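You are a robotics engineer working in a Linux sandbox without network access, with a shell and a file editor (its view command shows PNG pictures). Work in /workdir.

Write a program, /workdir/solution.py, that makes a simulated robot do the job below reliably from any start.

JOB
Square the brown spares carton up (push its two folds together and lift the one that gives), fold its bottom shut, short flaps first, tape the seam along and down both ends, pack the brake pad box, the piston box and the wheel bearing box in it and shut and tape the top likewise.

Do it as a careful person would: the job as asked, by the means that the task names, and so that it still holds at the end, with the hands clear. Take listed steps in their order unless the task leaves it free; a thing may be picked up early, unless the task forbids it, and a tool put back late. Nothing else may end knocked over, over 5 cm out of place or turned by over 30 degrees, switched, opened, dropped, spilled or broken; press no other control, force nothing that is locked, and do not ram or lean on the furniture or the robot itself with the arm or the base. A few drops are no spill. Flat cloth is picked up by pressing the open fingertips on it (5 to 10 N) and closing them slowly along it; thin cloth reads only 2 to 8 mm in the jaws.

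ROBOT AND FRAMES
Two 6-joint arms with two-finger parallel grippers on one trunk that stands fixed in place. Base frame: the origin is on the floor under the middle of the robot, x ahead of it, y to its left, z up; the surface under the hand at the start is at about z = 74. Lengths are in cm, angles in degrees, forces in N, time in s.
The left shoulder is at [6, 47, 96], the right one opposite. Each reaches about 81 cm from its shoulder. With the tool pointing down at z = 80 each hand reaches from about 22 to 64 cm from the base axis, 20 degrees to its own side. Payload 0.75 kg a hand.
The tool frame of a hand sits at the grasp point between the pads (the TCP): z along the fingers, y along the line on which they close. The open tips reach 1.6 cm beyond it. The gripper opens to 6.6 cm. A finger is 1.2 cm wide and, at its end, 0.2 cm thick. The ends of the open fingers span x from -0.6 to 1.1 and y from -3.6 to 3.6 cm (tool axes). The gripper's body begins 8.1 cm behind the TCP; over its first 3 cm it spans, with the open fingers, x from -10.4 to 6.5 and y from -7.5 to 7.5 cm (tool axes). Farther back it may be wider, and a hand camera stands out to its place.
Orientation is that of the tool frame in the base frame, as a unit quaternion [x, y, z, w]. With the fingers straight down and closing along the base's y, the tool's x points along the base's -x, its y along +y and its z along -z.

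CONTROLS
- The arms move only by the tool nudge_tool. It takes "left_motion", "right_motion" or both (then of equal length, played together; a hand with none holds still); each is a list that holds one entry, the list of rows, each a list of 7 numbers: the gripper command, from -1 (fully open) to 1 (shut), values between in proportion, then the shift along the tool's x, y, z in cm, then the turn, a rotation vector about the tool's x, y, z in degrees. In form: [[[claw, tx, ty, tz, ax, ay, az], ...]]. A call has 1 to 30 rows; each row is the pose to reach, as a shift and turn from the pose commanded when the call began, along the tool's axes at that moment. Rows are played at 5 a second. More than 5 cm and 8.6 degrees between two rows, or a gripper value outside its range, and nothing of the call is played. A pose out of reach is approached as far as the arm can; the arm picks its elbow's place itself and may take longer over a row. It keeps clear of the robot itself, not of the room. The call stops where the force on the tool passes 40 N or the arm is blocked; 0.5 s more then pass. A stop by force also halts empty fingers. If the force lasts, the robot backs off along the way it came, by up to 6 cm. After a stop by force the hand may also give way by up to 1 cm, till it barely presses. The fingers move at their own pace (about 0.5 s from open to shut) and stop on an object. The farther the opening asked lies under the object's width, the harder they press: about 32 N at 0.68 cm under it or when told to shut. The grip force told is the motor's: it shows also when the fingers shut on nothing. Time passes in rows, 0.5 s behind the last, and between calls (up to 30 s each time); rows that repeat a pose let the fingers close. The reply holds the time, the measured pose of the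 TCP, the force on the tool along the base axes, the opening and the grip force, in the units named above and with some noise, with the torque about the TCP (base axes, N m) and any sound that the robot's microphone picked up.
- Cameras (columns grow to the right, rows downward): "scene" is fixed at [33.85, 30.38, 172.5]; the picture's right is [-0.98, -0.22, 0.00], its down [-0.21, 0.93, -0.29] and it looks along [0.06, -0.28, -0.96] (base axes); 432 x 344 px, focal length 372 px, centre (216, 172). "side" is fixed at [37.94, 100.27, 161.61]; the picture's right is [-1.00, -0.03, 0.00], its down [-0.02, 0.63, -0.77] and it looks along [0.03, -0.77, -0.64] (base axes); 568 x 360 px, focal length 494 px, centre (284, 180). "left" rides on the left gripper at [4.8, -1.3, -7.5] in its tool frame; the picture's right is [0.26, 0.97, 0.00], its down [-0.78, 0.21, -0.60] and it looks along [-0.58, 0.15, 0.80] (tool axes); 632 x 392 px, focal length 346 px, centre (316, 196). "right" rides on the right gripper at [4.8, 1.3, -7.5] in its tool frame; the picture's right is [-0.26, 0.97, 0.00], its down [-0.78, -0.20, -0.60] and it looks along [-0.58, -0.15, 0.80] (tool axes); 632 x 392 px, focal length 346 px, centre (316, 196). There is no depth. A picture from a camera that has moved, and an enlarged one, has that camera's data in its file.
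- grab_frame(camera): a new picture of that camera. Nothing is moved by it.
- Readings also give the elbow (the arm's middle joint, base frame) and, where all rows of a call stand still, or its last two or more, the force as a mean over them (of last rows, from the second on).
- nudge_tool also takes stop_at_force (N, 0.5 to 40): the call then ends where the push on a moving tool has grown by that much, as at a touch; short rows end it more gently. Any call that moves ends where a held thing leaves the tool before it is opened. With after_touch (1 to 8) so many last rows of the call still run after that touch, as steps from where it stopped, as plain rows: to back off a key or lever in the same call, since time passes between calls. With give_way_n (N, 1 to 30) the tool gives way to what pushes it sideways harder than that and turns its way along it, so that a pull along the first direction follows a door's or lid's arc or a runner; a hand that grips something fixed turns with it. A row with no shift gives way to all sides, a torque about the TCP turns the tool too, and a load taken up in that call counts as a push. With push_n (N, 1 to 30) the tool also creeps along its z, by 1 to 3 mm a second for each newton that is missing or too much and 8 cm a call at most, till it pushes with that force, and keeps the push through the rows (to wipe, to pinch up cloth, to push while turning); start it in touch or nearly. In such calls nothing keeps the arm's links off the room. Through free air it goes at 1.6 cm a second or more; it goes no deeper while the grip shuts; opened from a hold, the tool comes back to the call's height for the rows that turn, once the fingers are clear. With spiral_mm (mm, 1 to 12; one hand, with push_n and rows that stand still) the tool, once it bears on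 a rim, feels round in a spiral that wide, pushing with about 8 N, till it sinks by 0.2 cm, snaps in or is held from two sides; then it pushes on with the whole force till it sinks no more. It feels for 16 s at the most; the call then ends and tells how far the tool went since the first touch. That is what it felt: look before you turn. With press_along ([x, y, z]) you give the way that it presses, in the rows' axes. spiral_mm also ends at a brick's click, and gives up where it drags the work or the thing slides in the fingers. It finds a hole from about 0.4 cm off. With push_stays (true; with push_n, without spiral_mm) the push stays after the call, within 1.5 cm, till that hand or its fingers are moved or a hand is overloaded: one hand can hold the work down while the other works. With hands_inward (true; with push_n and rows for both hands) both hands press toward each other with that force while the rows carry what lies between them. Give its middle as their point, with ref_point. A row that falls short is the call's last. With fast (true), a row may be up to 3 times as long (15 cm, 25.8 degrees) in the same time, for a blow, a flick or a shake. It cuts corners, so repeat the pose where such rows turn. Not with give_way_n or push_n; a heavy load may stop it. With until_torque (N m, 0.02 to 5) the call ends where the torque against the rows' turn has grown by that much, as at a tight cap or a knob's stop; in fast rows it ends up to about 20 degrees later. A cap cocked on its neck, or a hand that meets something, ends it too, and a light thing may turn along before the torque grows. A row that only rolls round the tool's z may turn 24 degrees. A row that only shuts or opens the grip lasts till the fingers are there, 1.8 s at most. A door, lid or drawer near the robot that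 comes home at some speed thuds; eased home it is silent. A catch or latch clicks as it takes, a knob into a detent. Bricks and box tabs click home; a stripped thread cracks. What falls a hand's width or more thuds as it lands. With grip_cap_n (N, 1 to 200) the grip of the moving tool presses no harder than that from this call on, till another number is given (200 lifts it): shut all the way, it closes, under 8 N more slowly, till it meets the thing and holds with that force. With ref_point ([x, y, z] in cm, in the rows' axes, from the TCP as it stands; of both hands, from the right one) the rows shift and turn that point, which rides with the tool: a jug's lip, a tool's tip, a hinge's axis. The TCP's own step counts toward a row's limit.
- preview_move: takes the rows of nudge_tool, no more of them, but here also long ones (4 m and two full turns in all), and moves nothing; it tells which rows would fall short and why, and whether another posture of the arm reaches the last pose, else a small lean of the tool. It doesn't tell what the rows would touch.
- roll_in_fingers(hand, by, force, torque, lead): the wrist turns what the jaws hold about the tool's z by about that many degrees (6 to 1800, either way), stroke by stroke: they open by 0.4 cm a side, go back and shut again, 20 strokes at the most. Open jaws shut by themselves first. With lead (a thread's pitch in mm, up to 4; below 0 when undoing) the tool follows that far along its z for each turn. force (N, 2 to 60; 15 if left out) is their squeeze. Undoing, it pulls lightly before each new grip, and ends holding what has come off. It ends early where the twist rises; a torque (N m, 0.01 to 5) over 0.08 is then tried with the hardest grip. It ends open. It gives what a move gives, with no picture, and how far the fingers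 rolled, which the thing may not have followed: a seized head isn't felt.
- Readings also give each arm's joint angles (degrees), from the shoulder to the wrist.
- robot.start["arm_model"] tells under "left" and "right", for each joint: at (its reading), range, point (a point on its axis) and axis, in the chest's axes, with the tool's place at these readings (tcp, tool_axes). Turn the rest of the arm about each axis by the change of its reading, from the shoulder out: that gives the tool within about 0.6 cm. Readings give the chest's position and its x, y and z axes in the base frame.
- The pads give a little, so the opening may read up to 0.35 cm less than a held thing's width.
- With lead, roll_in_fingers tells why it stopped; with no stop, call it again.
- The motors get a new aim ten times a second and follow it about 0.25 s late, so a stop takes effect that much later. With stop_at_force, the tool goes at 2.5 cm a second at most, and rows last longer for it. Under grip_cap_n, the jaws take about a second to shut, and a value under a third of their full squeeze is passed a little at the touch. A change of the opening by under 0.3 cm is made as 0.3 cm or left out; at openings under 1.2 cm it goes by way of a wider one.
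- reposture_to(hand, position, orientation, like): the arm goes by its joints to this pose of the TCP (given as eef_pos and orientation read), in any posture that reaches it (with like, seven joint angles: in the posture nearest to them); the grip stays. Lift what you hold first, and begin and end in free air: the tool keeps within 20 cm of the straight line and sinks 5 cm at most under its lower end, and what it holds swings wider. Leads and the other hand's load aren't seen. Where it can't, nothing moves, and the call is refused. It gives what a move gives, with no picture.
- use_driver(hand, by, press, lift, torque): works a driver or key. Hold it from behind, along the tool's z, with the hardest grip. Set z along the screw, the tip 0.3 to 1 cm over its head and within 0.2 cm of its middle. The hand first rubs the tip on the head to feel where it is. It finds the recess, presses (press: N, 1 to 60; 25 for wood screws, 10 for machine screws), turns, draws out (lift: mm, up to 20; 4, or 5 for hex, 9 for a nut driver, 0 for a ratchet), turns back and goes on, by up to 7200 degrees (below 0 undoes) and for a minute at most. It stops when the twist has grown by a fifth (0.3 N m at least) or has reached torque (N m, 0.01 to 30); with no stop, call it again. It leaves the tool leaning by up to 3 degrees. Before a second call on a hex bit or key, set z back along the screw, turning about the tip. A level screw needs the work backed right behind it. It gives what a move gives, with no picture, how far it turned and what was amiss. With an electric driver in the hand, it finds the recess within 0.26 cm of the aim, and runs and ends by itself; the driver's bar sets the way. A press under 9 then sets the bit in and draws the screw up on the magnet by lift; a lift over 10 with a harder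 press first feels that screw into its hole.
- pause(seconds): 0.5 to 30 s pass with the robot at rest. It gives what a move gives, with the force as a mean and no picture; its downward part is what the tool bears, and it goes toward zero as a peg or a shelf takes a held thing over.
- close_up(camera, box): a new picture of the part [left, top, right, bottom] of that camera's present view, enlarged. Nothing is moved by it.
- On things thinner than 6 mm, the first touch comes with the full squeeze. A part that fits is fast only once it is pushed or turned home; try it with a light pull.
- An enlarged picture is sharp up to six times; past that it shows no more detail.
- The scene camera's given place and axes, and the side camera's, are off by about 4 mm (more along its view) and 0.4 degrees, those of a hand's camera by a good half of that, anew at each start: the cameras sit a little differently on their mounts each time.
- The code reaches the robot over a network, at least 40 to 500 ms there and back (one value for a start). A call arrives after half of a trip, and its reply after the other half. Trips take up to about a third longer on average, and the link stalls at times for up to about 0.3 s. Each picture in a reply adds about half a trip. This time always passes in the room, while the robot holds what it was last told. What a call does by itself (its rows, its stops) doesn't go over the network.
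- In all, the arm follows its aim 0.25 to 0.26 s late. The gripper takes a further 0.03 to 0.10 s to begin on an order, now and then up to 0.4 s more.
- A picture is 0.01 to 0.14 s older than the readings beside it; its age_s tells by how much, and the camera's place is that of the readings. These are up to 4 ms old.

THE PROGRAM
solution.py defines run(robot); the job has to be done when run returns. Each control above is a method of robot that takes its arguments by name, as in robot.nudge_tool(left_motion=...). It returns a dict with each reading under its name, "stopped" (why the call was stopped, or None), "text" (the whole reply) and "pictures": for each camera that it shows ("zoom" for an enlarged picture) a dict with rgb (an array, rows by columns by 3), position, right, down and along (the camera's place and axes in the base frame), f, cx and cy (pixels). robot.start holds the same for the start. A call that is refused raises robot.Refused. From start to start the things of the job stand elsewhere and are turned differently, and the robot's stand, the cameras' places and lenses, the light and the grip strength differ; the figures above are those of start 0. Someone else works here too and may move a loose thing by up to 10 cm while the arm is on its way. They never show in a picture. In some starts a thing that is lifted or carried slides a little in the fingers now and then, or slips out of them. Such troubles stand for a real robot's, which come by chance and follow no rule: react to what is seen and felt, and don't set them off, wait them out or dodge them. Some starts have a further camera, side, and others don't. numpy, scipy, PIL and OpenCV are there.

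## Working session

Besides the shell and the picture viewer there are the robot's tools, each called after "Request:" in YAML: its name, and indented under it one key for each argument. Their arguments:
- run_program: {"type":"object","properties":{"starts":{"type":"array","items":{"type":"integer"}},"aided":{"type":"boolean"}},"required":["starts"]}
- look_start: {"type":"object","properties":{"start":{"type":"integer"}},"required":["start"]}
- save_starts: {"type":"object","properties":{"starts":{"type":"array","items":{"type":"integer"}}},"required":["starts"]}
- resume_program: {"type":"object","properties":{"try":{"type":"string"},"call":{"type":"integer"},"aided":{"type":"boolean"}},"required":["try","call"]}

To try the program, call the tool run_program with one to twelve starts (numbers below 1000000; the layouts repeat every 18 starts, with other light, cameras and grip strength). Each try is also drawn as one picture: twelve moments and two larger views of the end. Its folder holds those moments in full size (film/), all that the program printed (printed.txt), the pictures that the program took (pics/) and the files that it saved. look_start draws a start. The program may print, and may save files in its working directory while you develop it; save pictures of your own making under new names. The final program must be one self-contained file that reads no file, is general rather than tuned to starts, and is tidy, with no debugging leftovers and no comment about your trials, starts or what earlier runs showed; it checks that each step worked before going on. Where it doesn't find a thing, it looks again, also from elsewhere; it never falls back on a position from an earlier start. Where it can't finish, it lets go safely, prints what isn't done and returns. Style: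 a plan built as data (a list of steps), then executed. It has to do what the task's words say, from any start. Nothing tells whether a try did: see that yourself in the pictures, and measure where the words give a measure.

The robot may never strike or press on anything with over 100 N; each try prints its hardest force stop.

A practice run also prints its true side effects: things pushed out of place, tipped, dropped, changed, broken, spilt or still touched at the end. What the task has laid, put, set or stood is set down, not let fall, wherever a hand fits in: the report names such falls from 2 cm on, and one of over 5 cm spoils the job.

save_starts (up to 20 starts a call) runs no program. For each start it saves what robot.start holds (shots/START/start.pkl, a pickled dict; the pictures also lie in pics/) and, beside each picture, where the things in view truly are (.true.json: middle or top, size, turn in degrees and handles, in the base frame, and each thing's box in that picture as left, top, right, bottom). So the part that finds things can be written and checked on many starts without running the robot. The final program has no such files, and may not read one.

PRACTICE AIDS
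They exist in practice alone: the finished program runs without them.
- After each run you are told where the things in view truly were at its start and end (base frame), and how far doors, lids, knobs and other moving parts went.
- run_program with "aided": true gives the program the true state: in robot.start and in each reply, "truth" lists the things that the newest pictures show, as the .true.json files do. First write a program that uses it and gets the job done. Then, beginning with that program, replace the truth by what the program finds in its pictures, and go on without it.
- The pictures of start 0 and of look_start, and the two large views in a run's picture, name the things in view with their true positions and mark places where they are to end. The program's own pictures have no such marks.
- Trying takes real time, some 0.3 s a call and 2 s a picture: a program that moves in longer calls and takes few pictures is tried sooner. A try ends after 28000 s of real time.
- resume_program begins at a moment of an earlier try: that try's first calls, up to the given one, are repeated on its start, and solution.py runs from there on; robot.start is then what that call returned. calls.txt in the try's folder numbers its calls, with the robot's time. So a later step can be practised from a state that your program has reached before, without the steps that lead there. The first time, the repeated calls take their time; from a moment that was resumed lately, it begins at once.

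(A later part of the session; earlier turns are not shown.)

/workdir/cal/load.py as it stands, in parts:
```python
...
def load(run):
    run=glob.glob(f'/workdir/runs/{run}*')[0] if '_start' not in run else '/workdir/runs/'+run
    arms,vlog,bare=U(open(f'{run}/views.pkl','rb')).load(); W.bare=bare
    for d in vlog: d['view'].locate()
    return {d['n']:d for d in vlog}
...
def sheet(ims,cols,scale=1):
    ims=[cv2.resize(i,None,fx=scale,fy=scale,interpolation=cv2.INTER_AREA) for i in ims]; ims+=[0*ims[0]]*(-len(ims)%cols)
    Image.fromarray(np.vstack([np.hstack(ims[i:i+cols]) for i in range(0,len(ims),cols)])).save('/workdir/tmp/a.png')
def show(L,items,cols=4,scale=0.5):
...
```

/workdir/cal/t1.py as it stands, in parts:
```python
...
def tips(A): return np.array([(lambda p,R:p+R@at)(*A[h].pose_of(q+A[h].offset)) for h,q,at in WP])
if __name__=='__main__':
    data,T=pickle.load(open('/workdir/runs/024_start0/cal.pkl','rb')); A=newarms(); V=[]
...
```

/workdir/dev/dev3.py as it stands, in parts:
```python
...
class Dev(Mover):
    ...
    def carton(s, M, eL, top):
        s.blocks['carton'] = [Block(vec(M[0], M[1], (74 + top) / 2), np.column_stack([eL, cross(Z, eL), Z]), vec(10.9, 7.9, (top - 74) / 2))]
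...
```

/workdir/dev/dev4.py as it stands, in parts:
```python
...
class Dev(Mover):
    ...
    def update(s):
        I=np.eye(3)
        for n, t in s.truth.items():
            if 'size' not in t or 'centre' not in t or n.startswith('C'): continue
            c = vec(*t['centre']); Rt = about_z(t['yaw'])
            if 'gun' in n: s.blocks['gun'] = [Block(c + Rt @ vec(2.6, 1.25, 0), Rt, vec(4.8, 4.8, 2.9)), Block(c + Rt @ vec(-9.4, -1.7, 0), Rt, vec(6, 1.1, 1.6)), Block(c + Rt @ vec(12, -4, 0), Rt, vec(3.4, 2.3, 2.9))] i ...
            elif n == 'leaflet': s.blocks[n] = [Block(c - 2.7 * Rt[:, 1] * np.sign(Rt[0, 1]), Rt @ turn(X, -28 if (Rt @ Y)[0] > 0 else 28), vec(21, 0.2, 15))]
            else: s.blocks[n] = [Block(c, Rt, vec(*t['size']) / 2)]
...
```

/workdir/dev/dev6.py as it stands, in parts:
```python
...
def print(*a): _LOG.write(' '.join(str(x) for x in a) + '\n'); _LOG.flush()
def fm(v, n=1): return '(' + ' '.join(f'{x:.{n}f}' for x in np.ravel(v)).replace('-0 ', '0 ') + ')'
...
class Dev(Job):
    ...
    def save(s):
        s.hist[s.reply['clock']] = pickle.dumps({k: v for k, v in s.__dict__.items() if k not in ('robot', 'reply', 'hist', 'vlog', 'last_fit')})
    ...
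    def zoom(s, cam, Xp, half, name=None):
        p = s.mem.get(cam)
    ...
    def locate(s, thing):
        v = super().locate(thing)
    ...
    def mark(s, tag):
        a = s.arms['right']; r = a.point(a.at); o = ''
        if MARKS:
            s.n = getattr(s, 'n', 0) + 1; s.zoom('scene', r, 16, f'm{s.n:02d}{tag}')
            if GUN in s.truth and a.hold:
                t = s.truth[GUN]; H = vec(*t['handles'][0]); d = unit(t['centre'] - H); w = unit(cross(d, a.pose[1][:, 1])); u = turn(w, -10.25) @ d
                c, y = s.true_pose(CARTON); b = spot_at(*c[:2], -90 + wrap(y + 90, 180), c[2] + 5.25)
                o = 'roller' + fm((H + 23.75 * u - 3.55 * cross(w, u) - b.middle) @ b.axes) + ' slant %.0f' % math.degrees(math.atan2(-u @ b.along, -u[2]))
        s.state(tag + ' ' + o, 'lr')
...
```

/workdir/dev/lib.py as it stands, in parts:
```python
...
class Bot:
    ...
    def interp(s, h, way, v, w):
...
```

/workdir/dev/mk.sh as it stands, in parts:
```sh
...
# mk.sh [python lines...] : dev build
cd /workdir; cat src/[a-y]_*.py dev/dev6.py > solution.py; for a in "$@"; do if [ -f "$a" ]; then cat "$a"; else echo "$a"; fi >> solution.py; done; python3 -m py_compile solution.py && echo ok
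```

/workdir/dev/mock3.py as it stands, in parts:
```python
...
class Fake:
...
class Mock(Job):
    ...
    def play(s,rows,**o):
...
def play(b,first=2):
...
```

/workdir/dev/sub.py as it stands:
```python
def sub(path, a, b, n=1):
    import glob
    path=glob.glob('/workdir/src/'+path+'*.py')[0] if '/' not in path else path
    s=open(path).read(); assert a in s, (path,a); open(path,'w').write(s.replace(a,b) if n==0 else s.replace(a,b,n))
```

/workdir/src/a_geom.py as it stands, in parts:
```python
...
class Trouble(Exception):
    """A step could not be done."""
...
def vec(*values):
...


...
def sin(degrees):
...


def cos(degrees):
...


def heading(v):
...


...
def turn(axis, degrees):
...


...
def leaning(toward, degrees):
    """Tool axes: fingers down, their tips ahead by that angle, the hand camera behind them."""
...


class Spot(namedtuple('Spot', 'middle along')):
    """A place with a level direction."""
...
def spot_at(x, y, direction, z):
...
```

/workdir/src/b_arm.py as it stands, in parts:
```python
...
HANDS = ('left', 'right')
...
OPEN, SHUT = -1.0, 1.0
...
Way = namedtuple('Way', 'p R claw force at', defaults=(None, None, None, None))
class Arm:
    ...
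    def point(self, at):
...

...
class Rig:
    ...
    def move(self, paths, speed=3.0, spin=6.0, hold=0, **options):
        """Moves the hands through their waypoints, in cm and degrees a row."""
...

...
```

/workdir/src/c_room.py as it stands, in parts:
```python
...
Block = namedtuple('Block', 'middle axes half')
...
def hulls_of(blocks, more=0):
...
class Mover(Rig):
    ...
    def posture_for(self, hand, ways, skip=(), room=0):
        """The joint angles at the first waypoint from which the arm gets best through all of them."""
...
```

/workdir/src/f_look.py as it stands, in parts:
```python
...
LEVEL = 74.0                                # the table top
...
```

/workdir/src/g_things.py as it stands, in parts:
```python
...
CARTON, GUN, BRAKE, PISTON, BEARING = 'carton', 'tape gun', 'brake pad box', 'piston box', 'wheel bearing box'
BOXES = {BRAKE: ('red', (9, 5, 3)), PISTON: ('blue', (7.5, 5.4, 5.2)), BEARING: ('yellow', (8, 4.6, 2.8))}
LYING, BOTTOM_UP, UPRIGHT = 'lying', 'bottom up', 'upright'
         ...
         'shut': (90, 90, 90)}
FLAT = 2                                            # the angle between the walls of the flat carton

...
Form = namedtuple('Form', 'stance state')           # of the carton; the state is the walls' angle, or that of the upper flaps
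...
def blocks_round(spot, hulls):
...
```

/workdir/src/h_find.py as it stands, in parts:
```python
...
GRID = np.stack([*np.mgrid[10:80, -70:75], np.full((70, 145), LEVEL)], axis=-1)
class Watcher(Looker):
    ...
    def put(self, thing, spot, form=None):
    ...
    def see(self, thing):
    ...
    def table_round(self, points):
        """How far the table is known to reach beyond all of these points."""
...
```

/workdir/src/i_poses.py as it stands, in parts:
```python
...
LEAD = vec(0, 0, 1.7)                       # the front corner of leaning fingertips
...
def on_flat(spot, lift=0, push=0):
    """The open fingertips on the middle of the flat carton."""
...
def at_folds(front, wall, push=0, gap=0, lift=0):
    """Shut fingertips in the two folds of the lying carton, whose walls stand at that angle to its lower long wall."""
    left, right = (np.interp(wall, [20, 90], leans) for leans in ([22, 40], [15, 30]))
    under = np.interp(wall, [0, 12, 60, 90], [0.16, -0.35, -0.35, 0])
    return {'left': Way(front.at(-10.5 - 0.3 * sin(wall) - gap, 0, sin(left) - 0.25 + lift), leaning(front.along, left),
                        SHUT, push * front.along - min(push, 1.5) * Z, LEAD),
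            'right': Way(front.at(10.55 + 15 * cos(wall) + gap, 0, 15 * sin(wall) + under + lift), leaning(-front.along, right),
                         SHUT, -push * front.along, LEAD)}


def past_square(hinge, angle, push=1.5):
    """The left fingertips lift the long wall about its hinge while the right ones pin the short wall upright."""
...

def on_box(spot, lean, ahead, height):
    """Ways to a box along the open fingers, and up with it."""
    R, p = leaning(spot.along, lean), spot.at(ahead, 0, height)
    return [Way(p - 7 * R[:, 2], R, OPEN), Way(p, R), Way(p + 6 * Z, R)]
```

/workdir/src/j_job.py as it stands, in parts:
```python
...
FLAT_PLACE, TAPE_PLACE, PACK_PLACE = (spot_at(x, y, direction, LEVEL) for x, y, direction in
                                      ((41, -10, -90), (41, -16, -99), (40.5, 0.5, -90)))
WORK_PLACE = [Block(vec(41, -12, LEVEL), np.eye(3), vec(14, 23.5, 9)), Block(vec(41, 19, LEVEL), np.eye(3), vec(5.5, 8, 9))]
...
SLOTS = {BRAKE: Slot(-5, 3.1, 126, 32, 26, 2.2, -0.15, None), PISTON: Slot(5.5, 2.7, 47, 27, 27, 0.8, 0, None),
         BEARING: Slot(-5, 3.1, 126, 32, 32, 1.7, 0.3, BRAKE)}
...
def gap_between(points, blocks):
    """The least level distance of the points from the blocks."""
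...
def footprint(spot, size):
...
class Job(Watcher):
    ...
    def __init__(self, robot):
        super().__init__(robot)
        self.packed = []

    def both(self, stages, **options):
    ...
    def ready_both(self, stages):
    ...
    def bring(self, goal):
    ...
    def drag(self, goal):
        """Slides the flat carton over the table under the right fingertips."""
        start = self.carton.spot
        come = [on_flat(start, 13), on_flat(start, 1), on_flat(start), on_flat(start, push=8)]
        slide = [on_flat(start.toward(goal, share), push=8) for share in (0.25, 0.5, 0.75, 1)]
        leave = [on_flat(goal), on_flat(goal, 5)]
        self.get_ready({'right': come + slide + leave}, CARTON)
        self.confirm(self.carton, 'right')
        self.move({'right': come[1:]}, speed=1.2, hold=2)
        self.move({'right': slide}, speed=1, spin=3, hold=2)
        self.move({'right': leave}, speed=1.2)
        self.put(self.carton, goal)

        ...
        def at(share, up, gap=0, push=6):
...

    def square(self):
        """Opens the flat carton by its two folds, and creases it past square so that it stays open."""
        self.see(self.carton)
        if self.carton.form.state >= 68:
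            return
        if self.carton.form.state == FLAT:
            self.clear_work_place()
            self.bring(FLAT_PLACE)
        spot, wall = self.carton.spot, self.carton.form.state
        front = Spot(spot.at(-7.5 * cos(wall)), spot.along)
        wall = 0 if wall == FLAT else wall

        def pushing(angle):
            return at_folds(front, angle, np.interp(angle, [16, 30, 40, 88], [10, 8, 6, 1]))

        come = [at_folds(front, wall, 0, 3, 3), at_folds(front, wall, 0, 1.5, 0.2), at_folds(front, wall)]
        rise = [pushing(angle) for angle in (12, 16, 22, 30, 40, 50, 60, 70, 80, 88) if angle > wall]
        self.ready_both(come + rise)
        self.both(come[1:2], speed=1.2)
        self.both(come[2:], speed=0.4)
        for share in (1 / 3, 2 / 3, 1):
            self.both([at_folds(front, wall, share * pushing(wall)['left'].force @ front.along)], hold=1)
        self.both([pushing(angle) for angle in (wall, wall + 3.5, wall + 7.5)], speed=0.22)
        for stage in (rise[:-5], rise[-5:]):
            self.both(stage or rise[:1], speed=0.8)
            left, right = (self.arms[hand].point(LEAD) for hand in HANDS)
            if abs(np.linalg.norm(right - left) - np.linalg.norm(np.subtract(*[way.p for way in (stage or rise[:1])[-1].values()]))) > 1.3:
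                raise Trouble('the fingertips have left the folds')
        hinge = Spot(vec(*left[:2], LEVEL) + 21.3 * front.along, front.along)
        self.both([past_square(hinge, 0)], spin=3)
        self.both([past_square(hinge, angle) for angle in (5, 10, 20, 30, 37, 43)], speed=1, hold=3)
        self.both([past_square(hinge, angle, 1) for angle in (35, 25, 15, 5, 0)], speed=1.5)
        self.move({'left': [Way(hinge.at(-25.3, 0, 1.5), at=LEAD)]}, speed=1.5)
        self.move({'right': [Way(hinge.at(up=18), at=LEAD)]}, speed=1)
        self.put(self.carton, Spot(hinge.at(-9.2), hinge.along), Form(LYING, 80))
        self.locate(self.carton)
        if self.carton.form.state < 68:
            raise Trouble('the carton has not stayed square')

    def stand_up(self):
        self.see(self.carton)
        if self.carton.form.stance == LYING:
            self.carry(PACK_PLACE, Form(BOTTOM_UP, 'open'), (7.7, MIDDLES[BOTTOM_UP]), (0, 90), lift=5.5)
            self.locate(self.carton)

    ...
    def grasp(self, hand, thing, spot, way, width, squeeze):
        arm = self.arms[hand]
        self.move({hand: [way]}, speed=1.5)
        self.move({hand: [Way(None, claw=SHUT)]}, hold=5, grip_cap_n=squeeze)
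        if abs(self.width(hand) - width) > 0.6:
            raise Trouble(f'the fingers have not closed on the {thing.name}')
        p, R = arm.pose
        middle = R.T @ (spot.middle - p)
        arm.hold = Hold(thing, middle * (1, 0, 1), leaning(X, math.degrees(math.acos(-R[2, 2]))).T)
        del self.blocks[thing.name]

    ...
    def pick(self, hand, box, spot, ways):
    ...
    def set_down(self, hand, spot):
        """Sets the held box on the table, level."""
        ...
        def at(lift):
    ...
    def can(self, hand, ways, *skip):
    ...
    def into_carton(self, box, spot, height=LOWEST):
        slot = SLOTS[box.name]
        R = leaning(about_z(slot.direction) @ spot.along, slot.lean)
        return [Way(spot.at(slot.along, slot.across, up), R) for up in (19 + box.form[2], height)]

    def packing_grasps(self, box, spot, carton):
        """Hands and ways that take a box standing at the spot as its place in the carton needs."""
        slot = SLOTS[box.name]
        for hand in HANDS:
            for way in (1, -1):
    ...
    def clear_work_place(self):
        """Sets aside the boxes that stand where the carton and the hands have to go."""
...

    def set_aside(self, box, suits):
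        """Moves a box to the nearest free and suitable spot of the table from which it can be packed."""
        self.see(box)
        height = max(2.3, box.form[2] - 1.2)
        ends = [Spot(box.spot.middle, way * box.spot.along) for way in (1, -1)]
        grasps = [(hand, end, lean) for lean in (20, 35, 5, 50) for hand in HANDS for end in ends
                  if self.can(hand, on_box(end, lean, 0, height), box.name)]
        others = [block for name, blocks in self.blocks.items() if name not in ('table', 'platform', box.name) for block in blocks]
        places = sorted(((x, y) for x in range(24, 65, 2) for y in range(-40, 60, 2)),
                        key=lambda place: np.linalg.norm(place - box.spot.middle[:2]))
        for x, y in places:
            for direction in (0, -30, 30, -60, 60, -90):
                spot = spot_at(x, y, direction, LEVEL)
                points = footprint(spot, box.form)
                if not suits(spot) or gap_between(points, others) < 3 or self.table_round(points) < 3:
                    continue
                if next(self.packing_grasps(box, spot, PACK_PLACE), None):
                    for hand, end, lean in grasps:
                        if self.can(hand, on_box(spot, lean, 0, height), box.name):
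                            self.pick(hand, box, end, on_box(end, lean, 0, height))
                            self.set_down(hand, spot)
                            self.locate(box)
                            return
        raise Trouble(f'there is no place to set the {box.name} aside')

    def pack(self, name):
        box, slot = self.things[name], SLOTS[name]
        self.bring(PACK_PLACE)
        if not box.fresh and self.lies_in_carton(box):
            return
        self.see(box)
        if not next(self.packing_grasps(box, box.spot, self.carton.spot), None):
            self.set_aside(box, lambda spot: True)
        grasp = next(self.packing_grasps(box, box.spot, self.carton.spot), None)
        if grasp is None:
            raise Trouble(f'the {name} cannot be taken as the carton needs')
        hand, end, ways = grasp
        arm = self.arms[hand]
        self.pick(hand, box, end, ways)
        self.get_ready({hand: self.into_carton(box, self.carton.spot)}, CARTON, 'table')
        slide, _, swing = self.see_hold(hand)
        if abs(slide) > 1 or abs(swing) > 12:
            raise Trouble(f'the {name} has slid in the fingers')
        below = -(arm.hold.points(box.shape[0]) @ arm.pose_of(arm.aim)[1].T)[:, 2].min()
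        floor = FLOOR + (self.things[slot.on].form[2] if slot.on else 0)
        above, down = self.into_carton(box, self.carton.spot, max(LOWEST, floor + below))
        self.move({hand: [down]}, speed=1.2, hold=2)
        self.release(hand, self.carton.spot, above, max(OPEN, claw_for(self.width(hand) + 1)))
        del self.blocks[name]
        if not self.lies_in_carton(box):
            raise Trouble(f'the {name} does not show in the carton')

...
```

```bash
cd /workdir; cat runs/097_start3/log.txt | grep -v " ok " | cut -c1-200
```

```text
resumed 212.4 211.9
('x', 22) ('x', 19, 0) y-18.4 | W 2.0 z 0.46 1.82 y -0.1 d 36.36 | W 2.0 z 0.47 1.83 y -0.1 d 36.39 | W 2.0 z 0.46 1.86 y -0.1 d 36.40 | W 2.0 z 0.47 1.95 y -0.1 d 36.45
('x', 22) ('x', 23, 0) y-18.0 | W 2.0 z 0.46 1.57 y -0.1 d 36.31 | W 2.0 z 0.46 1.64 y -0.1 d 36.37 | W 2.0 z 0.46 1.66 y -0.1 d 36.39 | W 2.0 z 0.46 1.68 y -0.1 d 36.44
('x', 22) ('x', 27, 0) y-18.1 | W 2.0 z 0.45 1.72 y -0.1 d 36.40 | W 4.6 z 0.45 1.80 y -0.1 d 36.38
('x', 22) ('x', 32, 0) y-18.0 | W 2.0 z 0.45 1.90 y -0.2 d 36.36 | W 4.1 z 0.45 1.93 y -0.2 d 36.37 | W 6.4 z 0.45 1.97 y -0.2 d 36.36
('x', 17) ('x', 25, 0) y-17.9 | W 2.0 z 0.37 1.65 y 0.3 d 36.37 | W 2.0 z 0.37 1.65 y 0.3 d 36.37 | W 2.0 z 0.38 1.67 y 0.3 d 36.40 | W 2.0 z 0.39 1.83 y 0.3 d 36.44
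('x', 17) ('y', 26, 1.54) y-18.1 | W 2.8 z 0.35 1.91 y 0.8 d 36.15 | W 5.6 z 0.37 1.97 y 0.6 d 36.09
('x', 26) ('x', 25, 0) y-18.2 | W 2.5 z 0.52 1.64 y 0.3 d 36.38 | W 5.1 z 0.53 1.69 y 0.3 d 36.38
('x', 26) ('y', 26, 1.54) y-18.1 | W 2.0 z 0.52 2.03 y 0.4 d 36.11 | W 5.6 z 0.52 2.10 y 0.4 d 36.10
('y', 26) ('x', 25, 0) y-18.3 | W 2.0 z 0.25 1.62 y 0.9 d 36.04 | W 2.0 z 0.26 1.66 y 0.8 d 36.04 | W 2.0 z 0.24 1.70 y 0.6 d 36.04 | W 2.0 z 0.26 1.74 y 0.6 d 36.04
('y', 26) ('y', 26, 1.54) y-15.1 | W 4.1 z 0.23 1.92 y 1.2 d 35.74 | W 4.5 z 0.26 2.02 y 0.9 d 35.76
('y', 32) ('x', 25, 0) y-15.3 | W 2.0 z 0.29 1.67 y 0.6 d 35.97 | W 2.0 z 0.29 1.68 y 0.6 d 35.97 | W 2.0 z 0.29 1.73 y 0.6 d 35.96 | W 2.0 z 0.29 1.79 y 0.5 d 36.03
   >> 530.2 ['stopped in row 6 (right hand)=the force on the tool passed its limit at 40 N (the readings are from after the stop); the commanded pose is now the measured one', 'STOPPED stopped in row 
TROUBLE a move ended early: stopped in row 6 (right hand): the force on the tool passed its limit at 40 N (the readings are from after the stop); the commanded pose is now the measured one ^^^^^^^^^^^
  File "solution.py", line 318, in play
    self.send(poses, **options)
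    ~~~~~~~~~^^^^^^^^^^^^^^^^^^
  File "solution.py", line 345, in send
    raise Trouble(f"a move ended early: {reply['stopped'] or 'out of reach'}")
<run_path>.Trouble: a move ended early: stopped in row 6 (right hand): the force on the tool passed its limit at 40 N (the readings are from after the stop); the commanded pose is now the measured one

real 477 clock 530.2
```

```bash
cd /workdir
cat dev/mock3.py | head -70; cat dev/m3.py | head -30; ls shots
```

```text
import pickle,time,glob,sys,json
for f in sorted(glob.glob('/workdir/src/[a-y]_*.py')): exec(compile(open(f).read(),f.split('/')[-1],'exec'))
np.set_printoptions(precision=1, suppress=True, linewidth=160)
def fm(v, n=0): return '(' + ' '.join(f'{x:.{n}f}' for x in np.ravel(v)) + ')'
class Fake:
    Refused=KeyError
    def __init__(s,k): s.start=pickle.load(open(f'/workdir/shots/{k}/start.pkl','rb'))
class Mock(Job):
    rows=0; quiet=False
    def __init__(s,r): super().__init__(r); s.swept=[]
    def play(s,rows,**o):
        s.rows+=max(map(len,rows.values())); f=sys._getframe(1); n=[]
        while f: n.append(f'{f.f_code.co_name}:{f.f_lineno}') if f.f_code.co_filename.startswith('j_') and f.f_code.co_name!='both' else 0; f=f.f_back
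        for h,st in rows.items():
            a=s.arms[h]; skip=('carton','table')+((GUN,) if h=='right' and 'gun' in str(n) else ())+(HANDS if len(rows)>1 else ())+(tuple(BOXES) if any(w in str(n) for w in('pick','release','grasp')) else ())
            g=s.gauge(h,skip); Q=np.array([a.aim]+[x[0] for x in st])
            c=min(g(q) for q in Q); j=np.abs(np.diff(Q,axis=0)).max(); d=max(np.linalg.norm(a.links(q)[1][3]-a.shoulder) for q in Q); rm=min(map(a.room,Q))
            if not s.quiet and (c<0.3 or j>16 or d>59.3 or rm<5): print(f'   {n[:2]} {h} clear {c:.1f} jump {j:.0f} reach {d:.1f} room {rm:.0f}',fm(Q[0]),fm(Q[-1]))
            if sys._getframe(1).f_code.co_name!='glide' and not any(w in str(n) for w in('pack','aside','gun')): s.swept+=[np.c_[balls_of(a,x[0],x[1])] for x in st]
            a.aim,a.claw,a.force,a.at=st[-1]; a.read=a.aim-a.offset
    def snap(s,h): return True
    def match(s,thing,views,forms): thing.fresh=True; return True
    def confirm(s,thing,*h): thing.fresh=False; s.w=2.1 if thing is s.gun else thing.form[1]
    def width(s,h): return s.w
    def see_hold(s,h):
        a=s.arms[h]
        if a.hold.thing is s.gun:
            lean=math.degrees(math.acos(-a.pose[1][2,2]))
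            if a.hold.pivot<103: a.hold=a.hold.moved(0,0,lean+64-a.hold.pivot)
        return 0,0,0
    def mark(s,t): pass
    def tape_shows(s):
        body=s.body; s.carton.fresh=True
        v=[s.views_from(hand, (s.viewpoint(hand, body.at(-side * far, -aside, up), body.at(-side * 7, 0, 4), spin) for far, aside, up in ((32, 6, 22), (28, 8, 26), (24, 8, 28)) for spin in (0, 40, -40))) for hand,side in SIDES.items()]
        return all(v)
    def lies_in_carton(s,box): s.locate(s.carton); return box.name not in s.blocks
    def set_down(s,h,spot): print('     park',s.arms[h].hold.thing.name,h,fm(s.arms[h].hold.thing.spot.middle[:2]),'->',fm(spot.middle[:2]),round(heading(spot.along))); super().set_down(h,spot)
def play(b,first=2):
    for step in PLAN[first:]:
        t=time.time(); r=b.rows
        try: step.action(b)
        except Trouble as e:
            import traceback; print('TROUBLE',step.words,e,[f'{x.name}:{x.lineno}' for x in traceback.extract_tb(e.__traceback__) if x.filename.startswith('j_')]); return False
        if not b.quiet: print(f'{step.words}: rows {b.rows-r} cpu {time.time()-t:.1f}')
    return True
exec(open('/workdir/dev/mock3.py').read())
b=Mock(Fake(0)); del b.blocks['unknown']; R=about_z(-19)@turn(Y,28); b.blocks['leaflet']=[Block(vec(69,-11.6,87.3),R,vec(0.4,21,15))]
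b.put(b.carton,spot_at(44,-14.3,-95,74)); b.put(b.gun,spot_at(35,-55.2,0,74))
for n,x,y,a in((BRAKE,35.7,30.8,-66),(PISTON,56.8,17.9,-100),(BEARING,49.8,30.1,-20)): b.put(b.things[n],spot_at(x,y,a,74))
for t in b.things.values(): t.fresh=True
b.bare[12:,:125]=True
play(b); pickle.dump(np.vstack(b.swept),open('/workdir/tmp/swept.pkl','wb'))
0
1
10
11
12
13
14
15
16
17
2
3
4
5
6
7
8
9
```

```bash
cd /workdir; python3 - <<'E'
import sys; sys.path.insert(0,'dev')
from sub import sub
s=open('src/j_job.py').read()
i=s.index('    def square(self):'); j=s.index('    def stand_up(self):')
s=s[:i]+'''    def square(self):
        """Opens the flat carton by its two folds, and creases it past square so that it stays open."""
        self.see(self.carton)
        if self.carton.form.state >= SQUARE:
            return
        self.clear_work_place()
        self.bring(FLAT_PLACE)
        hinge = self.lift_fold()
        self.both([past_square(hinge, 0)], spin=3)
        self.mark('pin')
        self.both([past_square(hinge, angle) for angle in (5, 10, 20, 30, 37, 43)], speed=1, hold=3)
        self.mark('past')
        self.both([past_square(hinge, angle, 1) for angle in (35, 25, 15, 5, 0)], speed=1.5)
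        self.move({'left': [Way(hinge.at(-25.3, 0, 1.5), at=LEAD)]}, speed=1.5)
        self.move({'right': [Way(hinge.at(up=18), at=LEAD)]}, speed=1)
        self.put(self.carton, Spot(hinge.at(-9.2), hinge.along), Form(LYING, 80))
        self.locate(self.carton)
        if self.carton.form.state < SQUARE:
            raise Trouble('the carton has not stayed square')

    def lift_fold(self):
        """Pushes the folds together and lifts the right one till the short walls stand. Returns the foot of the right wall."""
        spot, wall = self.carton.spot, self.carton.form.state
        front, wall = Spot(spot.at(-7.5 * cos(wall)), spot.along), max(FLAT, wall - 6)

        def pushing(angle, share=1):
            return at_folds(front, angle, share * np.interp(angle, [8, 16, 30, 40, 88], [self.fold_push, 11, 8, 6, 1]))

        come = [at_folds(front, wall, 0, gap, lift) for gap, lift in ((2, 4), (1.3, 0.5), (0.6, 0.1), (0.4, 0))]
        middle = max(30, wall + 15)
        begin, rise = ([pushing(angle) for angle in np.linspace(*ends, 7)[1:]] for ends in ((wall + 6, middle), (middle, 88)))
        self.ready_both(come + begin + rise)
        self.both(come[1:2], speed=1.2)
        self.both(come[2:], speed=0.4)
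        self.both([pushing(wall, share) for share in np.linspace(0.1, 1, 10)], hold=1)
        self.mark('push')
        self.both([pushing(wall + 3), pushing(wall + 6)], speed=0.2)
        self.mark('give')
        self.both(begin, speed=0.6)
        self.mark('mid')
        left, right = (self.arms[hand].point(LEAD) for hand in HANDS)
        if not -2.5 < np.linalg.norm(right - left) - np.linalg.norm(begin[-1]['right'].p - begin[-1]['left'].p) < 1:
            self.fold_push += 3
            self.both([pushing(wall + 6, 0.4), pushing(wall, 0.1), *come[1::-1]], speed=0.6)
            raise Trouble('the fold has not given')
        self.both(rise, speed=0.8)
        self.mark('risen')
        return Spot(vec(*self.arms['left'].point(LEAD)[:2], LEVEL) + 21.3 * front.along, front.along)

'''+s[j:]
s=s.replace("        self.packed = []\n","        self.fold_push = 15                 # N; more after a try in which the fold did not give\n")
s=s.replace("((41, -10, -90), (41, -16, -99)","((40.5, -9.5, -90), (41, -16, -99)")
s=s.replace('''        come = [on_flat(start, 13), on_flat(start, 1)''','''        come = [on_flat(start, 13 + 7 * sin(self.carton.form.state)), on_flat(start, 1)''')
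s=s.replace("        leave = [on_flat(goal), on_flat(goal, 5)]","        leave = [on_flat(goal), on_flat(goal, 5 + 15 * sin(self.carton.form.state))]")
open('src/j_job.py','w').write(s)
sub('g_',"FLAT = 2                                            # the angle between the walls of the flat carton","FLAT, SQUARE = 2, 68                                # the angle between the walls: of the flat carton, and the least that will do")
sub('i_','''    left, right = (np.interp(wall, [20, 90], leans) for leans in ([22, 40], [15, 30]))
    under = np.interp(wall, [0, 12, 60, 90], [0.16, -0.35, -0.35, 0])
    return {'left': Way(front.at(-10.5 - 0.3 * sin(wall) - gap, 0, sin(left) - 0.25 + lift), leaning(front.along, left),
                        SHUT, push * front.along - min(push, 1.5) * Z, LEAD),
            'right': Way(front.at(10.55 + 15 * cos(wall) + gap, 0, 15 * sin(wall) + under + lift), leaning(-front.along, right),''','''    lean, under = np.interp(wall, [20, 90], [24, 40]), np.interp(wall, [FLAT, 12, 60, 90], [-0.1, -0.35, -0.35, 0])
    return {'left': Way(front.at(-10.6 - 0.2 * sin(wall) - gap, 0, sin(lean) - 0.2 + lift), leaning(front.along, lean),
                        SHUT, push * front.along - min(push, 1.5) * Z, LEAD),
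            'right': Way(front.at(10.6 + 15 * cos(wall) + gap, 0, 15 * sin(wall) + under + lift), leaning(-front.along, 30),''')
s=open('dev/dev6.py').read()
s=s.replace("s.n = getattr(s, 'n', 0) + 1; s.zoom('scene', r, 16, f'm{s.n:02d}{tag}')","s.n = getattr(s, 'n', 0) + 1; s.zoom('scene', r if a.hold else s.carton.spot.at(up=6), 16 if a.hold else 20, f'm{s.n:02d}{tag}')")
open('dev/dev6.py','w').write(s)
E
cat > dev/park.py <<'E'
# offline: parking on saved states.  park.py RUN...
exec(open('/workdir/dev/mock3.py').read())
import types; m=types.ModuleType('<run_path>'); m.__dict__.update(globals()); sys.modules['<run_path>']=m
def state(run,i=2):
    h=pickle.load(open(f'/workdir/runs/{run}/state.pkl','rb')); b=Mock(Fake(0)); fresh=b.things
    d=pickle.loads(h[sorted(h)[i]]); b.__dict__.update(d); b.quiet=True
    return b
if __name__=='__main__':
  from PIL import Image
  ims=[]
  for run in sys.argv[1:]:
    b=state(run); print(run,[(n[:5],fm([*t.spot.middle[:2],heading(t.spot.along)])) for n,t in b.things.items()])
    K=4; im=np.repeat(np.repeat(np.uint8(b.bare)*120+60,K,0),K,1); im=np.dstack([im]*3)
    def draw(blocks,col):
        for h in hulls_of(blocks): cv2.polylines(im,[cv2.convexHull(np.int32((h[:,1::-1]-GRID[0,0,1::-1]+.5)*K))],True,col,1)
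    for n,bl in b.blocks.items():
        if n not in('table','platform'): draw(bl,(255,255,0))
    draw(WORK_PLACE,(255,0,0))
    try: b.clear_work_place()
    except Trouble as e: print('  TROUBLE',e)
    for n in BOXES: draw(b.blocks[n],(0,255,0))
    ims.append(im[::-1,::-1])
  while len(ims)%2: ims.append(ims[0]*0)
  Image.fromarray(np.vstack([np.hstack(ims[i:i+2]) for i in range(0,len(ims),2)])).save('/workdir/tmp/a.png')
E
python3 dev/park.py 091_start1 091_start2 091_start3 091_start4 088_start0
```

```text
091_start1 [('carto', '(46 -12 -83)'), ('tape ', '(41 -45 0)'), ('brake', '(34 25 129)'), ('pisto', '(47 15 55)'), ('wheel', '(61 17 27)')]
     park brake pad box left (34 25) -> (34 32) 60
     park piston box left (47 15) -> (52 24) 0
091_start2 [('carto', '(34 -14 -85)'), ('tape ', '(36 -50 -0)'), ('brake', '(53 10 41)'), ('pisto', '(37 22 89)'), ('wheel', '(58 27 -12)')]
     park piston box left (37 22) -> (30 20) -90
  TROUBLE there is no place to set the brake pad box aside
091_start3 [('carto', '(41 -19 -84)'), ('tape ', '(41 -60 0)'), ('brake', '(32 6 80)'), ('pisto', '(52 17 5)'), ('wheel', '(53 5 -6)')]
     park brake pad box left (32 6) -> (34 32) 60
     park wheel bearing box left (53 5) -> (64 20) -30
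091_start4 [('carto', '(41 -15 -85)'), ('tape ', '(40 -61 -1)'), ('brake', '(35 12 23)'), ('pisto', '(51 12 2)'), ('wheel', '(62 7 135)')]
     park piston box left (51 12) -> (52 16) 0
     park brake pad box left (35 12) -> (36 32) 0
088_start0 [('carto', '(44 -14 -94)'), ('tape ', '(35 -45 -0)'), ('brake', '(35 31 114)'), ('pisto', '(56 18 79)'), ('wheel', '(49 31 160)')]
     park brake pad box left (35 31) -> (34 32) 60
```

View /workdir/tmp/a.png

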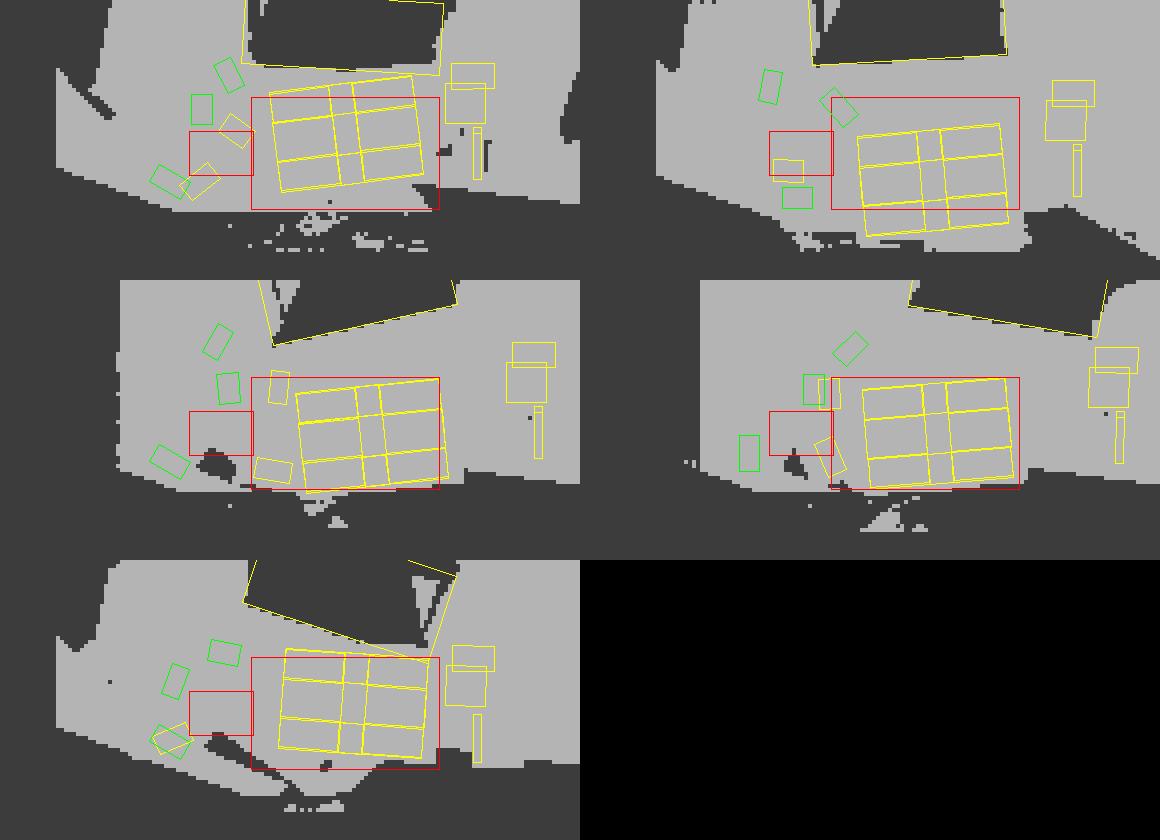

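```bash
cd /workdir; cat > tmp/t.py <<'E'
__name__='x'; exec(open('/workdir/dev/park.py').read())
b=state('091_start2'); box=b.things[BRAKE]
for hand in HANDS:
  for way in (1,-1):
    end=Spot(box.spot.middle,way*box.spot.along); o=[]
    for lean in (5,20,35,50,60):
      for ahead in (0,-2):
        W=on_box(end,lean,ahead,2.3); a=b.arms[hand]
        o.append(f"{lean}/{ahead}:{int(b.can(hand,W,box.name))} {max(np.linalg.norm(w.p-20*w.R[:,2]-a.shoulder) for w in W):.1f}")
    print(hand,way,' '.join(o))
print(list((h,round(heading(e.along))) for h,e,w in b.packing_grasps(box,box.spot,PACK_PLACE)))
import json,glob
for k in range(18):
    T={}
    for f in glob.glob(f'shots/{k}/pics/*.true.json'):
        j=json.load(open(f)); j=j if isinstance(j,list) else j.get('things',j)
        for t in j: T[t['name']]=t
    g=lambda n:(fm([*T[n].get('centre',T[n].get('middle'))[:2],T[n].get('yaw',T[n].get('turned',0))]) if n in T else '?')
    print(k,*[g(n) for n in('brown spares carton','red tape gun',BRAKE,PISTON,BEARING)])
E
python3 tmp/t.py
```

```text
left 1 5/0:0 59.7 5/-2:0 59.4 20/0:0 59.0 20/-2:0 58.9 35/0:0 58.9 35/-2:0 59.1 50/0:0 59.5 50/-2:0 59.9 60/0:0 60.3 60/-2:0 60.7
left -1 5/0:0 60.5 5/-2:0 61.0 20/0:0 62.2 20/-2:0 62.9 35/0:0 64.3 35/-2:0 65.2 50/0:0 66.6 50/-2:0 67.6 60/0:0 68.2 60/-2:0 69.2
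right 1 5/0:0 72.0 5/-2:0 70.0 20/0:0 66.9 20/-2:0 64.9 35/0:0 62.2 35/-2:0 60.3 50/0:0 58.8 50/-2:0 56.8 60/0:0 57.3 60/-2:0 55.3
right -1 5/0:0 76.1 5/-2:0 78.0 20/0:0 82.7 20/-2:0 84.7 35/0:0 88.8 35/-2:0 90.7 50/0:0 93.9 50/-2:0 95.9 60/0:0 96.7 60/-2:0 98.7
[]
0 (45 -7 -95) ? (36 31 -66) (57 18 -100) (50 30 -20)
1 (45 -5 -83) ? (34 24 130) (46 15 -125) (60 17 -154)
2 ? ? (52 9 -140) (36 22 -92) (57 26 -11)
3 (39 -11 -85) ? (31 6 -100) (52 17 5) (52 5 -7)
4 (40 -7 -85) ? (35 12 23) (51 13 3) (62 8 135)
5 (38 -11 -77) ? (32 8 80) (42 27 59) (55 10 -143)
6 (39 -25 -87) (49 -64 0) (33 3 171) (45 1 -82) (55 -2 -18)
7 (48 -10 -103) ? (38 9 137) (56 10 -161) (60 23 -140)
8 (50 -11 -123) (44 -54 0) (58 7 -30) (35 24 68) (37 10 -108)
9 (40 -13 -70) ? (30 6 48) (57 -0 83) (44 7 -151)
10 ? ? (47 5 10) (34 -2 -34) (60 -8 -89)
11 (45 -16 -74) ? (33 8 34) (50 12 -77) (42 27 -138)
12 (50 -2 -90) ? (41 14 -152) (37 26 -82) (64 28 21)
13 (49 -19 -81) ? (38 1 109) (40 18 -13) (50 1 126)
14 (38 -17 -108) (44 -54 0) (54 16 -66) (35 5 135) (52 4 164)
15 (33 -14 -94) ? (42 6 36) (32 16 107) (55 14 169)
16 (40 -11 -71) ? (48 10 -47) (51 29 -120) (32 26 34)
17 (46 -11 -84) ? (30 4 178) (33 24 -157) (46 8 114)
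```

```bash
cd /workdir; python3 - <<'E'
import sys; sys.path.insert(0,'dev')
from sub import sub
sub('j_',"return self.posture_for(hand, ways, skip, 8) is not None","return self.posture_for(hand, ways, skip, 3) is not None")
E
cat > dev/m4.py <<'E'
# offline: whole plan on the 18 layouts from truth (generic leaflet)
exec(open('/workdir/dev/mock3.py').read())
for k in map(int,sys.argv[1:]):
    T={}
    for f in glob.glob(f'/workdir/shots/{k}/pics/*.true.json'):
        j=json.load(open(f)); j=j if isinstance(j,list) else j.get('things',j)
        for t in j: T[t['name']]=t
    b=Mock(Fake(k)); b.quiet=True; del b.blocks['unknown']; b.blocks['leaflet']=[Block(vec(72,-11.6,87.3),turn(Y,28),vec(0.4,21,15))]
    c=T.get('brown spares carton'); sp=spot_at(*c['centre'][:2],c['yaw'],74) if c else spot_at(36,-10,-90,74)
    b.put(b.carton,Spot(sp.at(7.5),sp.along)); b.put(b.gun,spot_at(*{6:(35,-65.2),8:(30,-55.2),14:(30,-55.2)}.get(k,(35,-45.2)),0,74))
    for n in BOXES: b.put(b.things[n],spot_at(*T[n]['centre'][:2],T[n]['yaw'],74))
    for t in b.things.values(): t.fresh=True
    b.bare[18:,:110]=True; t=time.time(); print(k); ok=play(b); print('  ',ok,round(time.time()-t))
E
(python3 dev/m4.py 0 1 2 3 4 5 6 7 8 > tmp/o1.txt 2>&1 &) ; python3 dev/m4.py 9 10 11 12 13 14 15 16 17 > tmp/o2.txt 2>&1; sleep 5; cat tmp/o1.txt tmp/o2.txt | sed 's/ box//; s/     park//' | tr '\n' ' ' | sed 's/\(True\|False\) \([0-9]*\)/\1 \2\n/g' | cut -c1-330
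```

```text
0  brake pad left (36 31) -> (36 32) 0    True 3
 1  brake pad left (34 24) -> (34 32) 0  piston left (46 15) -> (52 24) 0    True 3
 2  piston left (36 22) -> (36 32) 0  brake pad left (52 9) -> (54 16) 0  brake pad left (54 16) -> (54 16) -60    True 3
 3  brake pad left (31 6) -> (34 32) 0  wheel bearing left (52 5) -> (62 18) -60  piston left (52 17) -> (52 18) -60    True 4
 4  piston left (51 13) -> (52 16) 0  brake pad left (35 12) -> (36 32) 0  piston left (52 16) -> (52 16) -60  wheel bearing left (62 8) -> (56 8) -90    True 4
 5  piston left (42 27) -> (42 32) 0 TROUBLE square the carton up there is no place to set the wheel bearing aside ['square:92', 'clear_work_place:383', 'set_aside:408']    False 4
 6 TROUBLE square the carton up there is no place to set the brake pad aside ['square:92', 'clear_work_place:383', 'set_aside:408']    False 5
 7  piston left (56 10) -> (52 28) 30  brake pad left (38 9) -> (38 32) 0    True 4
 8  piston left (35 24) -> (36 32) 0  wheel bearing left (37 10) -> (52 18) 0  brake pad left (58 7) -> (64 18) 0  wheel bearing left (52 18) -> (52 18) -30    True 3
 9  wheel bearing left (44 7) -> (52 16) 0  brake pad left (30 6) -> (34 32) 0 TROUBLE square the carton up there is no place to set the piston aside ['square:92', 'clear_work_place:383', 'set_aside:408']    False 4
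 10  brake pad left (47 5) -> (54 16) 0  piston left (34 -2) -> (52 26) 0  brake pad left (54 16) -> (54 14) -90 TROUBLE pack the wheel bearing there is no place to set the wheel bearing box aside ['pack:417', 'set_aside:408']    False 13
 11  wheel bearing left (42 27) -> (42 32) 0  piston left (50 12) -> (52 16) 0  brake pad left (33 8) -> (52 28) -90  piston left (52 16) -> (52 16) -60    True 4
 12  piston left (37 26) -> (36 32) 0  brake pad left (41 14) -> (52 18) -90    True 3
 13  piston left (40 18) -> (52 18) 0  brake pad left (38 1) -> (64 18) 0  wheel bearing left (50 1) -> (60 26) 0  piston left (52 18) -> (52 18) -30    True 5
 14  brake pad left (54 16) -> (54 16) 0  piston left (35 5) -> (34 32) 0  wheel bearing left (52 4) -> (52 24) 0  brake pad left (54 16) -> (54 14) -90    True 4
 15  piston left (32 16) -> (34 32) 0  wheel bearing left (55 14) -> (56 16) 0  brake pad left (42 6) -> (54 24) 0  wheel bearing left (56 16) -> (56 16) -30    True 4
 16  piston left (51 29) -> (50 30) -30  wheel bearing left (32 26) -> (32 32) -90  brake pad left (48 10) -> (54 16) 0  brake pad left (54 16) -> (54 16) -60    True 3
 17  piston left (33 24) -> (34 32) 0  wheel bearing left (46 8) -> (52 16) 0  brake pad left (30 4) -> (52 26) -90  wheel bearing left (52 16) -> (52 16) -60    True 4
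 
```

```bash
cd /workdir; python3 - <<'E'
import sys; sys.path.insert(0,'dev')
from sub import sub
sub('i_','''def on_box(spot, lean, ahead, height):
    """Ways to a box along the open fingers, and up with it."""
    R, p = leaning(spot.along, lean), spot.at(ahead, 0, height)''','''def on_box(spot, lean, ahead, height, tilt=0):
    """Ways to a box along the open fingers, and up with it. A tilt to the side reaches farther."""
    R, p = turn(spot.along, tilt) @ leaning(spot.along, lean), spot.at(ahead, 0, height + 2 * abs(sin(tilt)))''')
sub('j_',"leaning(X, math.degrees(math.acos(-R[2, 2]))).T)","leaning(X, heading((-R[2, 2], -R[2, 0]))).T)")
s=open('src/j_job.py').read()
i=s.index('    def set_aside(self'); j=s.index('    def pack(self')
s=s[:i]+'''    def set_aside(self, box, suits):
        """Moves a box to the nearest free and suitable spot of the table from which it can be packed."""
        self.see(box)
        height = max(2.3, box.form[2] - 1.2)
        ends = [Spot(box.spot.middle, way * box.spot.along) for way in (1, -1)]
        grasps = [(hand, end, lean, ways) for tilt in (0, -9, 9, -17, 17) for lean in (20, 35, 5, 48) for hand in HANDS for end in ends
                  if self.can(hand, ways := on_box(end, lean, 0, height, tilt), box.name)]
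        for spot in self.free_spots(box) if grasps else []:
            if suits(spot) and any(self.packing_grasps(box, spot, PACK_PLACE)):
                for hand, end, lean, ways in grasps:
                    if self.can(hand, on_box(spot, lean, 0, height), box.name):
                        self.pick(hand, box, end, ways)
                        self.set_down(hand, spot)
                        self.locate(box)
                        return
        raise Trouble(f'there is no way to set the {box.name} aside')

    def free_spots(self, box):
        """Spots of the table with room for a box, the nearest and roomiest first."""
        others = [block for name, blocks in self.blocks.items() if name not in ('table', 'platform', box.name) for block in blocks]
        places = sorted(((x, y) for x in range(24, 65, 2) for y in range(-40, 60, 2)),
                        key=lambda place: np.linalg.norm(place - box.spot.middle[:2]))
        for room in (3, 1.5):
            for x, y in places:
                for direction in (-30, 0, -60, 30, -90, 60):
                    spot = spot_at(x, y, direction, LEVEL)
                    points = footprint(spot, box.form)
                    if gap_between(points, others) > room and self.table_round(points) > room:
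                        yield spot

'''+s[j:]
s=s.replace('''        slot = SLOTS[box.name]
        for hand in HANDS:
            for way in (1, -1):
                end = Spot(spot.middle, way * spot.along)
                ways = on_box(end, slot.first_lean, min(slot.ahead, box.form[0] / 4), box.form[2] - slot.depth)
                if self.can(hand, ways, box.name) and self.can(hand, self.into_carton(box, carton), CARTON, box.name):
                    yield hand, end, ways
''','''        slot, grasps, blocks = SLOTS[box.name], [], self.blocks
        self.blocks = {**blocks, CARTON: blocks_round(carton, self.carton.forms[UPRIGHT, 'open'])}
        for hand in HANDS:
            for way in (1, -1):
                end = Spot(spot.middle, way * spot.along)
                ways = on_box(end, slot.first_lean, min(slot.ahead, box.form[0] / 4), box.form[2] - slot.depth)
                if self.can(hand, ways, box.name) and self.can(hand, self.into_carton(box, carton), CARTON, box.name):
                    grasps.append((hand, end, ways))
        self.blocks = blocks
        return grasps
''')
s=s.replace("any(self.packing_grasps(box, spot, PACK_PLACE))","self.packing_grasps(box, spot, PACK_PLACE)")
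s=s.replace('''        if not next(self.packing_grasps(box, box.spot, self.carton.spot), None):
            self.set_aside(box, lambda spot: True)
        grasp = next(self.packing_grasps(box, box.spot, self.carton.spot), None)
        if grasp is None:
            raise Trouble(f'the {name} cannot be taken as the carton needs')
        hand, end, ways = grasp
''','''        if not self.packing_grasps(box, box.spot, self.carton.spot):
            self.set_aside(box, lambda spot: True)
        grasps = self.packing_grasps(box, box.spot, self.carton.spot)
        if not grasps:
            raise Trouble(f'the {name} cannot be taken as the carton needs')
        hand, end, ways = grasps[0]
''')
open('src/j_job.py','w').write(s)
E
cat > dev/m4.sh <<'E'
cd /workdir; python3 dev/m4.py 0 1 2 3 4 5 6 7 8 > tmp/o1.txt 2>&1 & python3 dev/m4.py 9 10 11 12 13 14 15 16 17 > tmp/o2.txt 2>&1; wait; cat tmp/o1.txt tmp/o2.txt | sed 's/ box//; s/     park//; s/ left / /; s/ pad//; s/wheel //' | tr '\n' ' ' | sed 's/\(True\|False\) \([0-9]*\)/\1 \2\n/g' | cut -c1-330
E
bash dev/m4.sh
```

```text
0  brake (36 31) -> (36 32) 0    True 3
 1  brake (34 24) -> (36 32) 0  piston (46 15) -> (52 24) 0    True 3
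 2  piston (36 22) -> (36 32) 0  brake (52 9) -> (56 16) -30    True 3
 3  brake (31 6) -> (36 32) 0  bearing (52 5) -> (62 18) -60  piston (52 17) -> (52 18) -60    True 4
 4  piston (51 13) -> (52 18) -90  brake (35 12) -> (36 32) 0  bearing (62 8) -> (56 8) -90    True 4
 5  piston (42 27) -> (42 32) 0  bearing (55 10) -> (58 14) -30  brake (32 8) -> (52 26) -90    True 4
 6 TROUBLE square the carton up there is no way to set the brake aside ['square:92', 'clear_work_place:386', 'set_aside:403']    False 9
 7  piston (56 10) -> (52 28) 30  brake (38 9) -> (38 32) 0    True 4
 8  piston (35 24) -> (36 32) 0  bearing (37 10) -> (52 18) -60  brake (58 7) -> (62 18) -60    True 4
 9  bearing (44 7) -> (52 18) -60  brake (30 6) -> (36 32) 0 TROUBLE square the carton up there is no way to set the piston aside ['square:92', 'clear_work_place:386', 'set_aside:403']    False 7
 10  brake (47 5) -> (52 18) -90  piston (34 -2) -> (62 16) 0  bearing right (60 -8) -> (56 -12) 60    True 4
 11  bearing (42 27) -> (42 32) 0  piston (50 12) -> (52 18) -90  brake (33 8) -> (54 28) 0    True 4
 12  piston (37 26) -> (36 32) 0  brake (41 14) -> (52 18) -90    True 3
 13  piston (40 18) -> (52 18) -90  brake (38 1) -> (62 20) -60  bearing (50 1) -> (52 28) 0    True 5
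 14  brake (54 16) -> (54 18) -30  piston (35 5) -> (36 32) 0  bearing (52 4) -> (64 20) -60    True 4
 15  piston (32 16) -> (36 32) 0  bearing (55 14) -> (56 16) -30  brake (42 6) -> (54 26) 0    True 4
 16  piston (51 29) -> (50 30) -30  bearing (32 26) -> (36 32) 0  brake (48 10) -> (52 18) -90    True 3
 17  piston (33 24) -> (36 32) 0  bearing (46 8) -> (52 18) -60  brake (30 4) -> (50 30) -30    True 4
 
```

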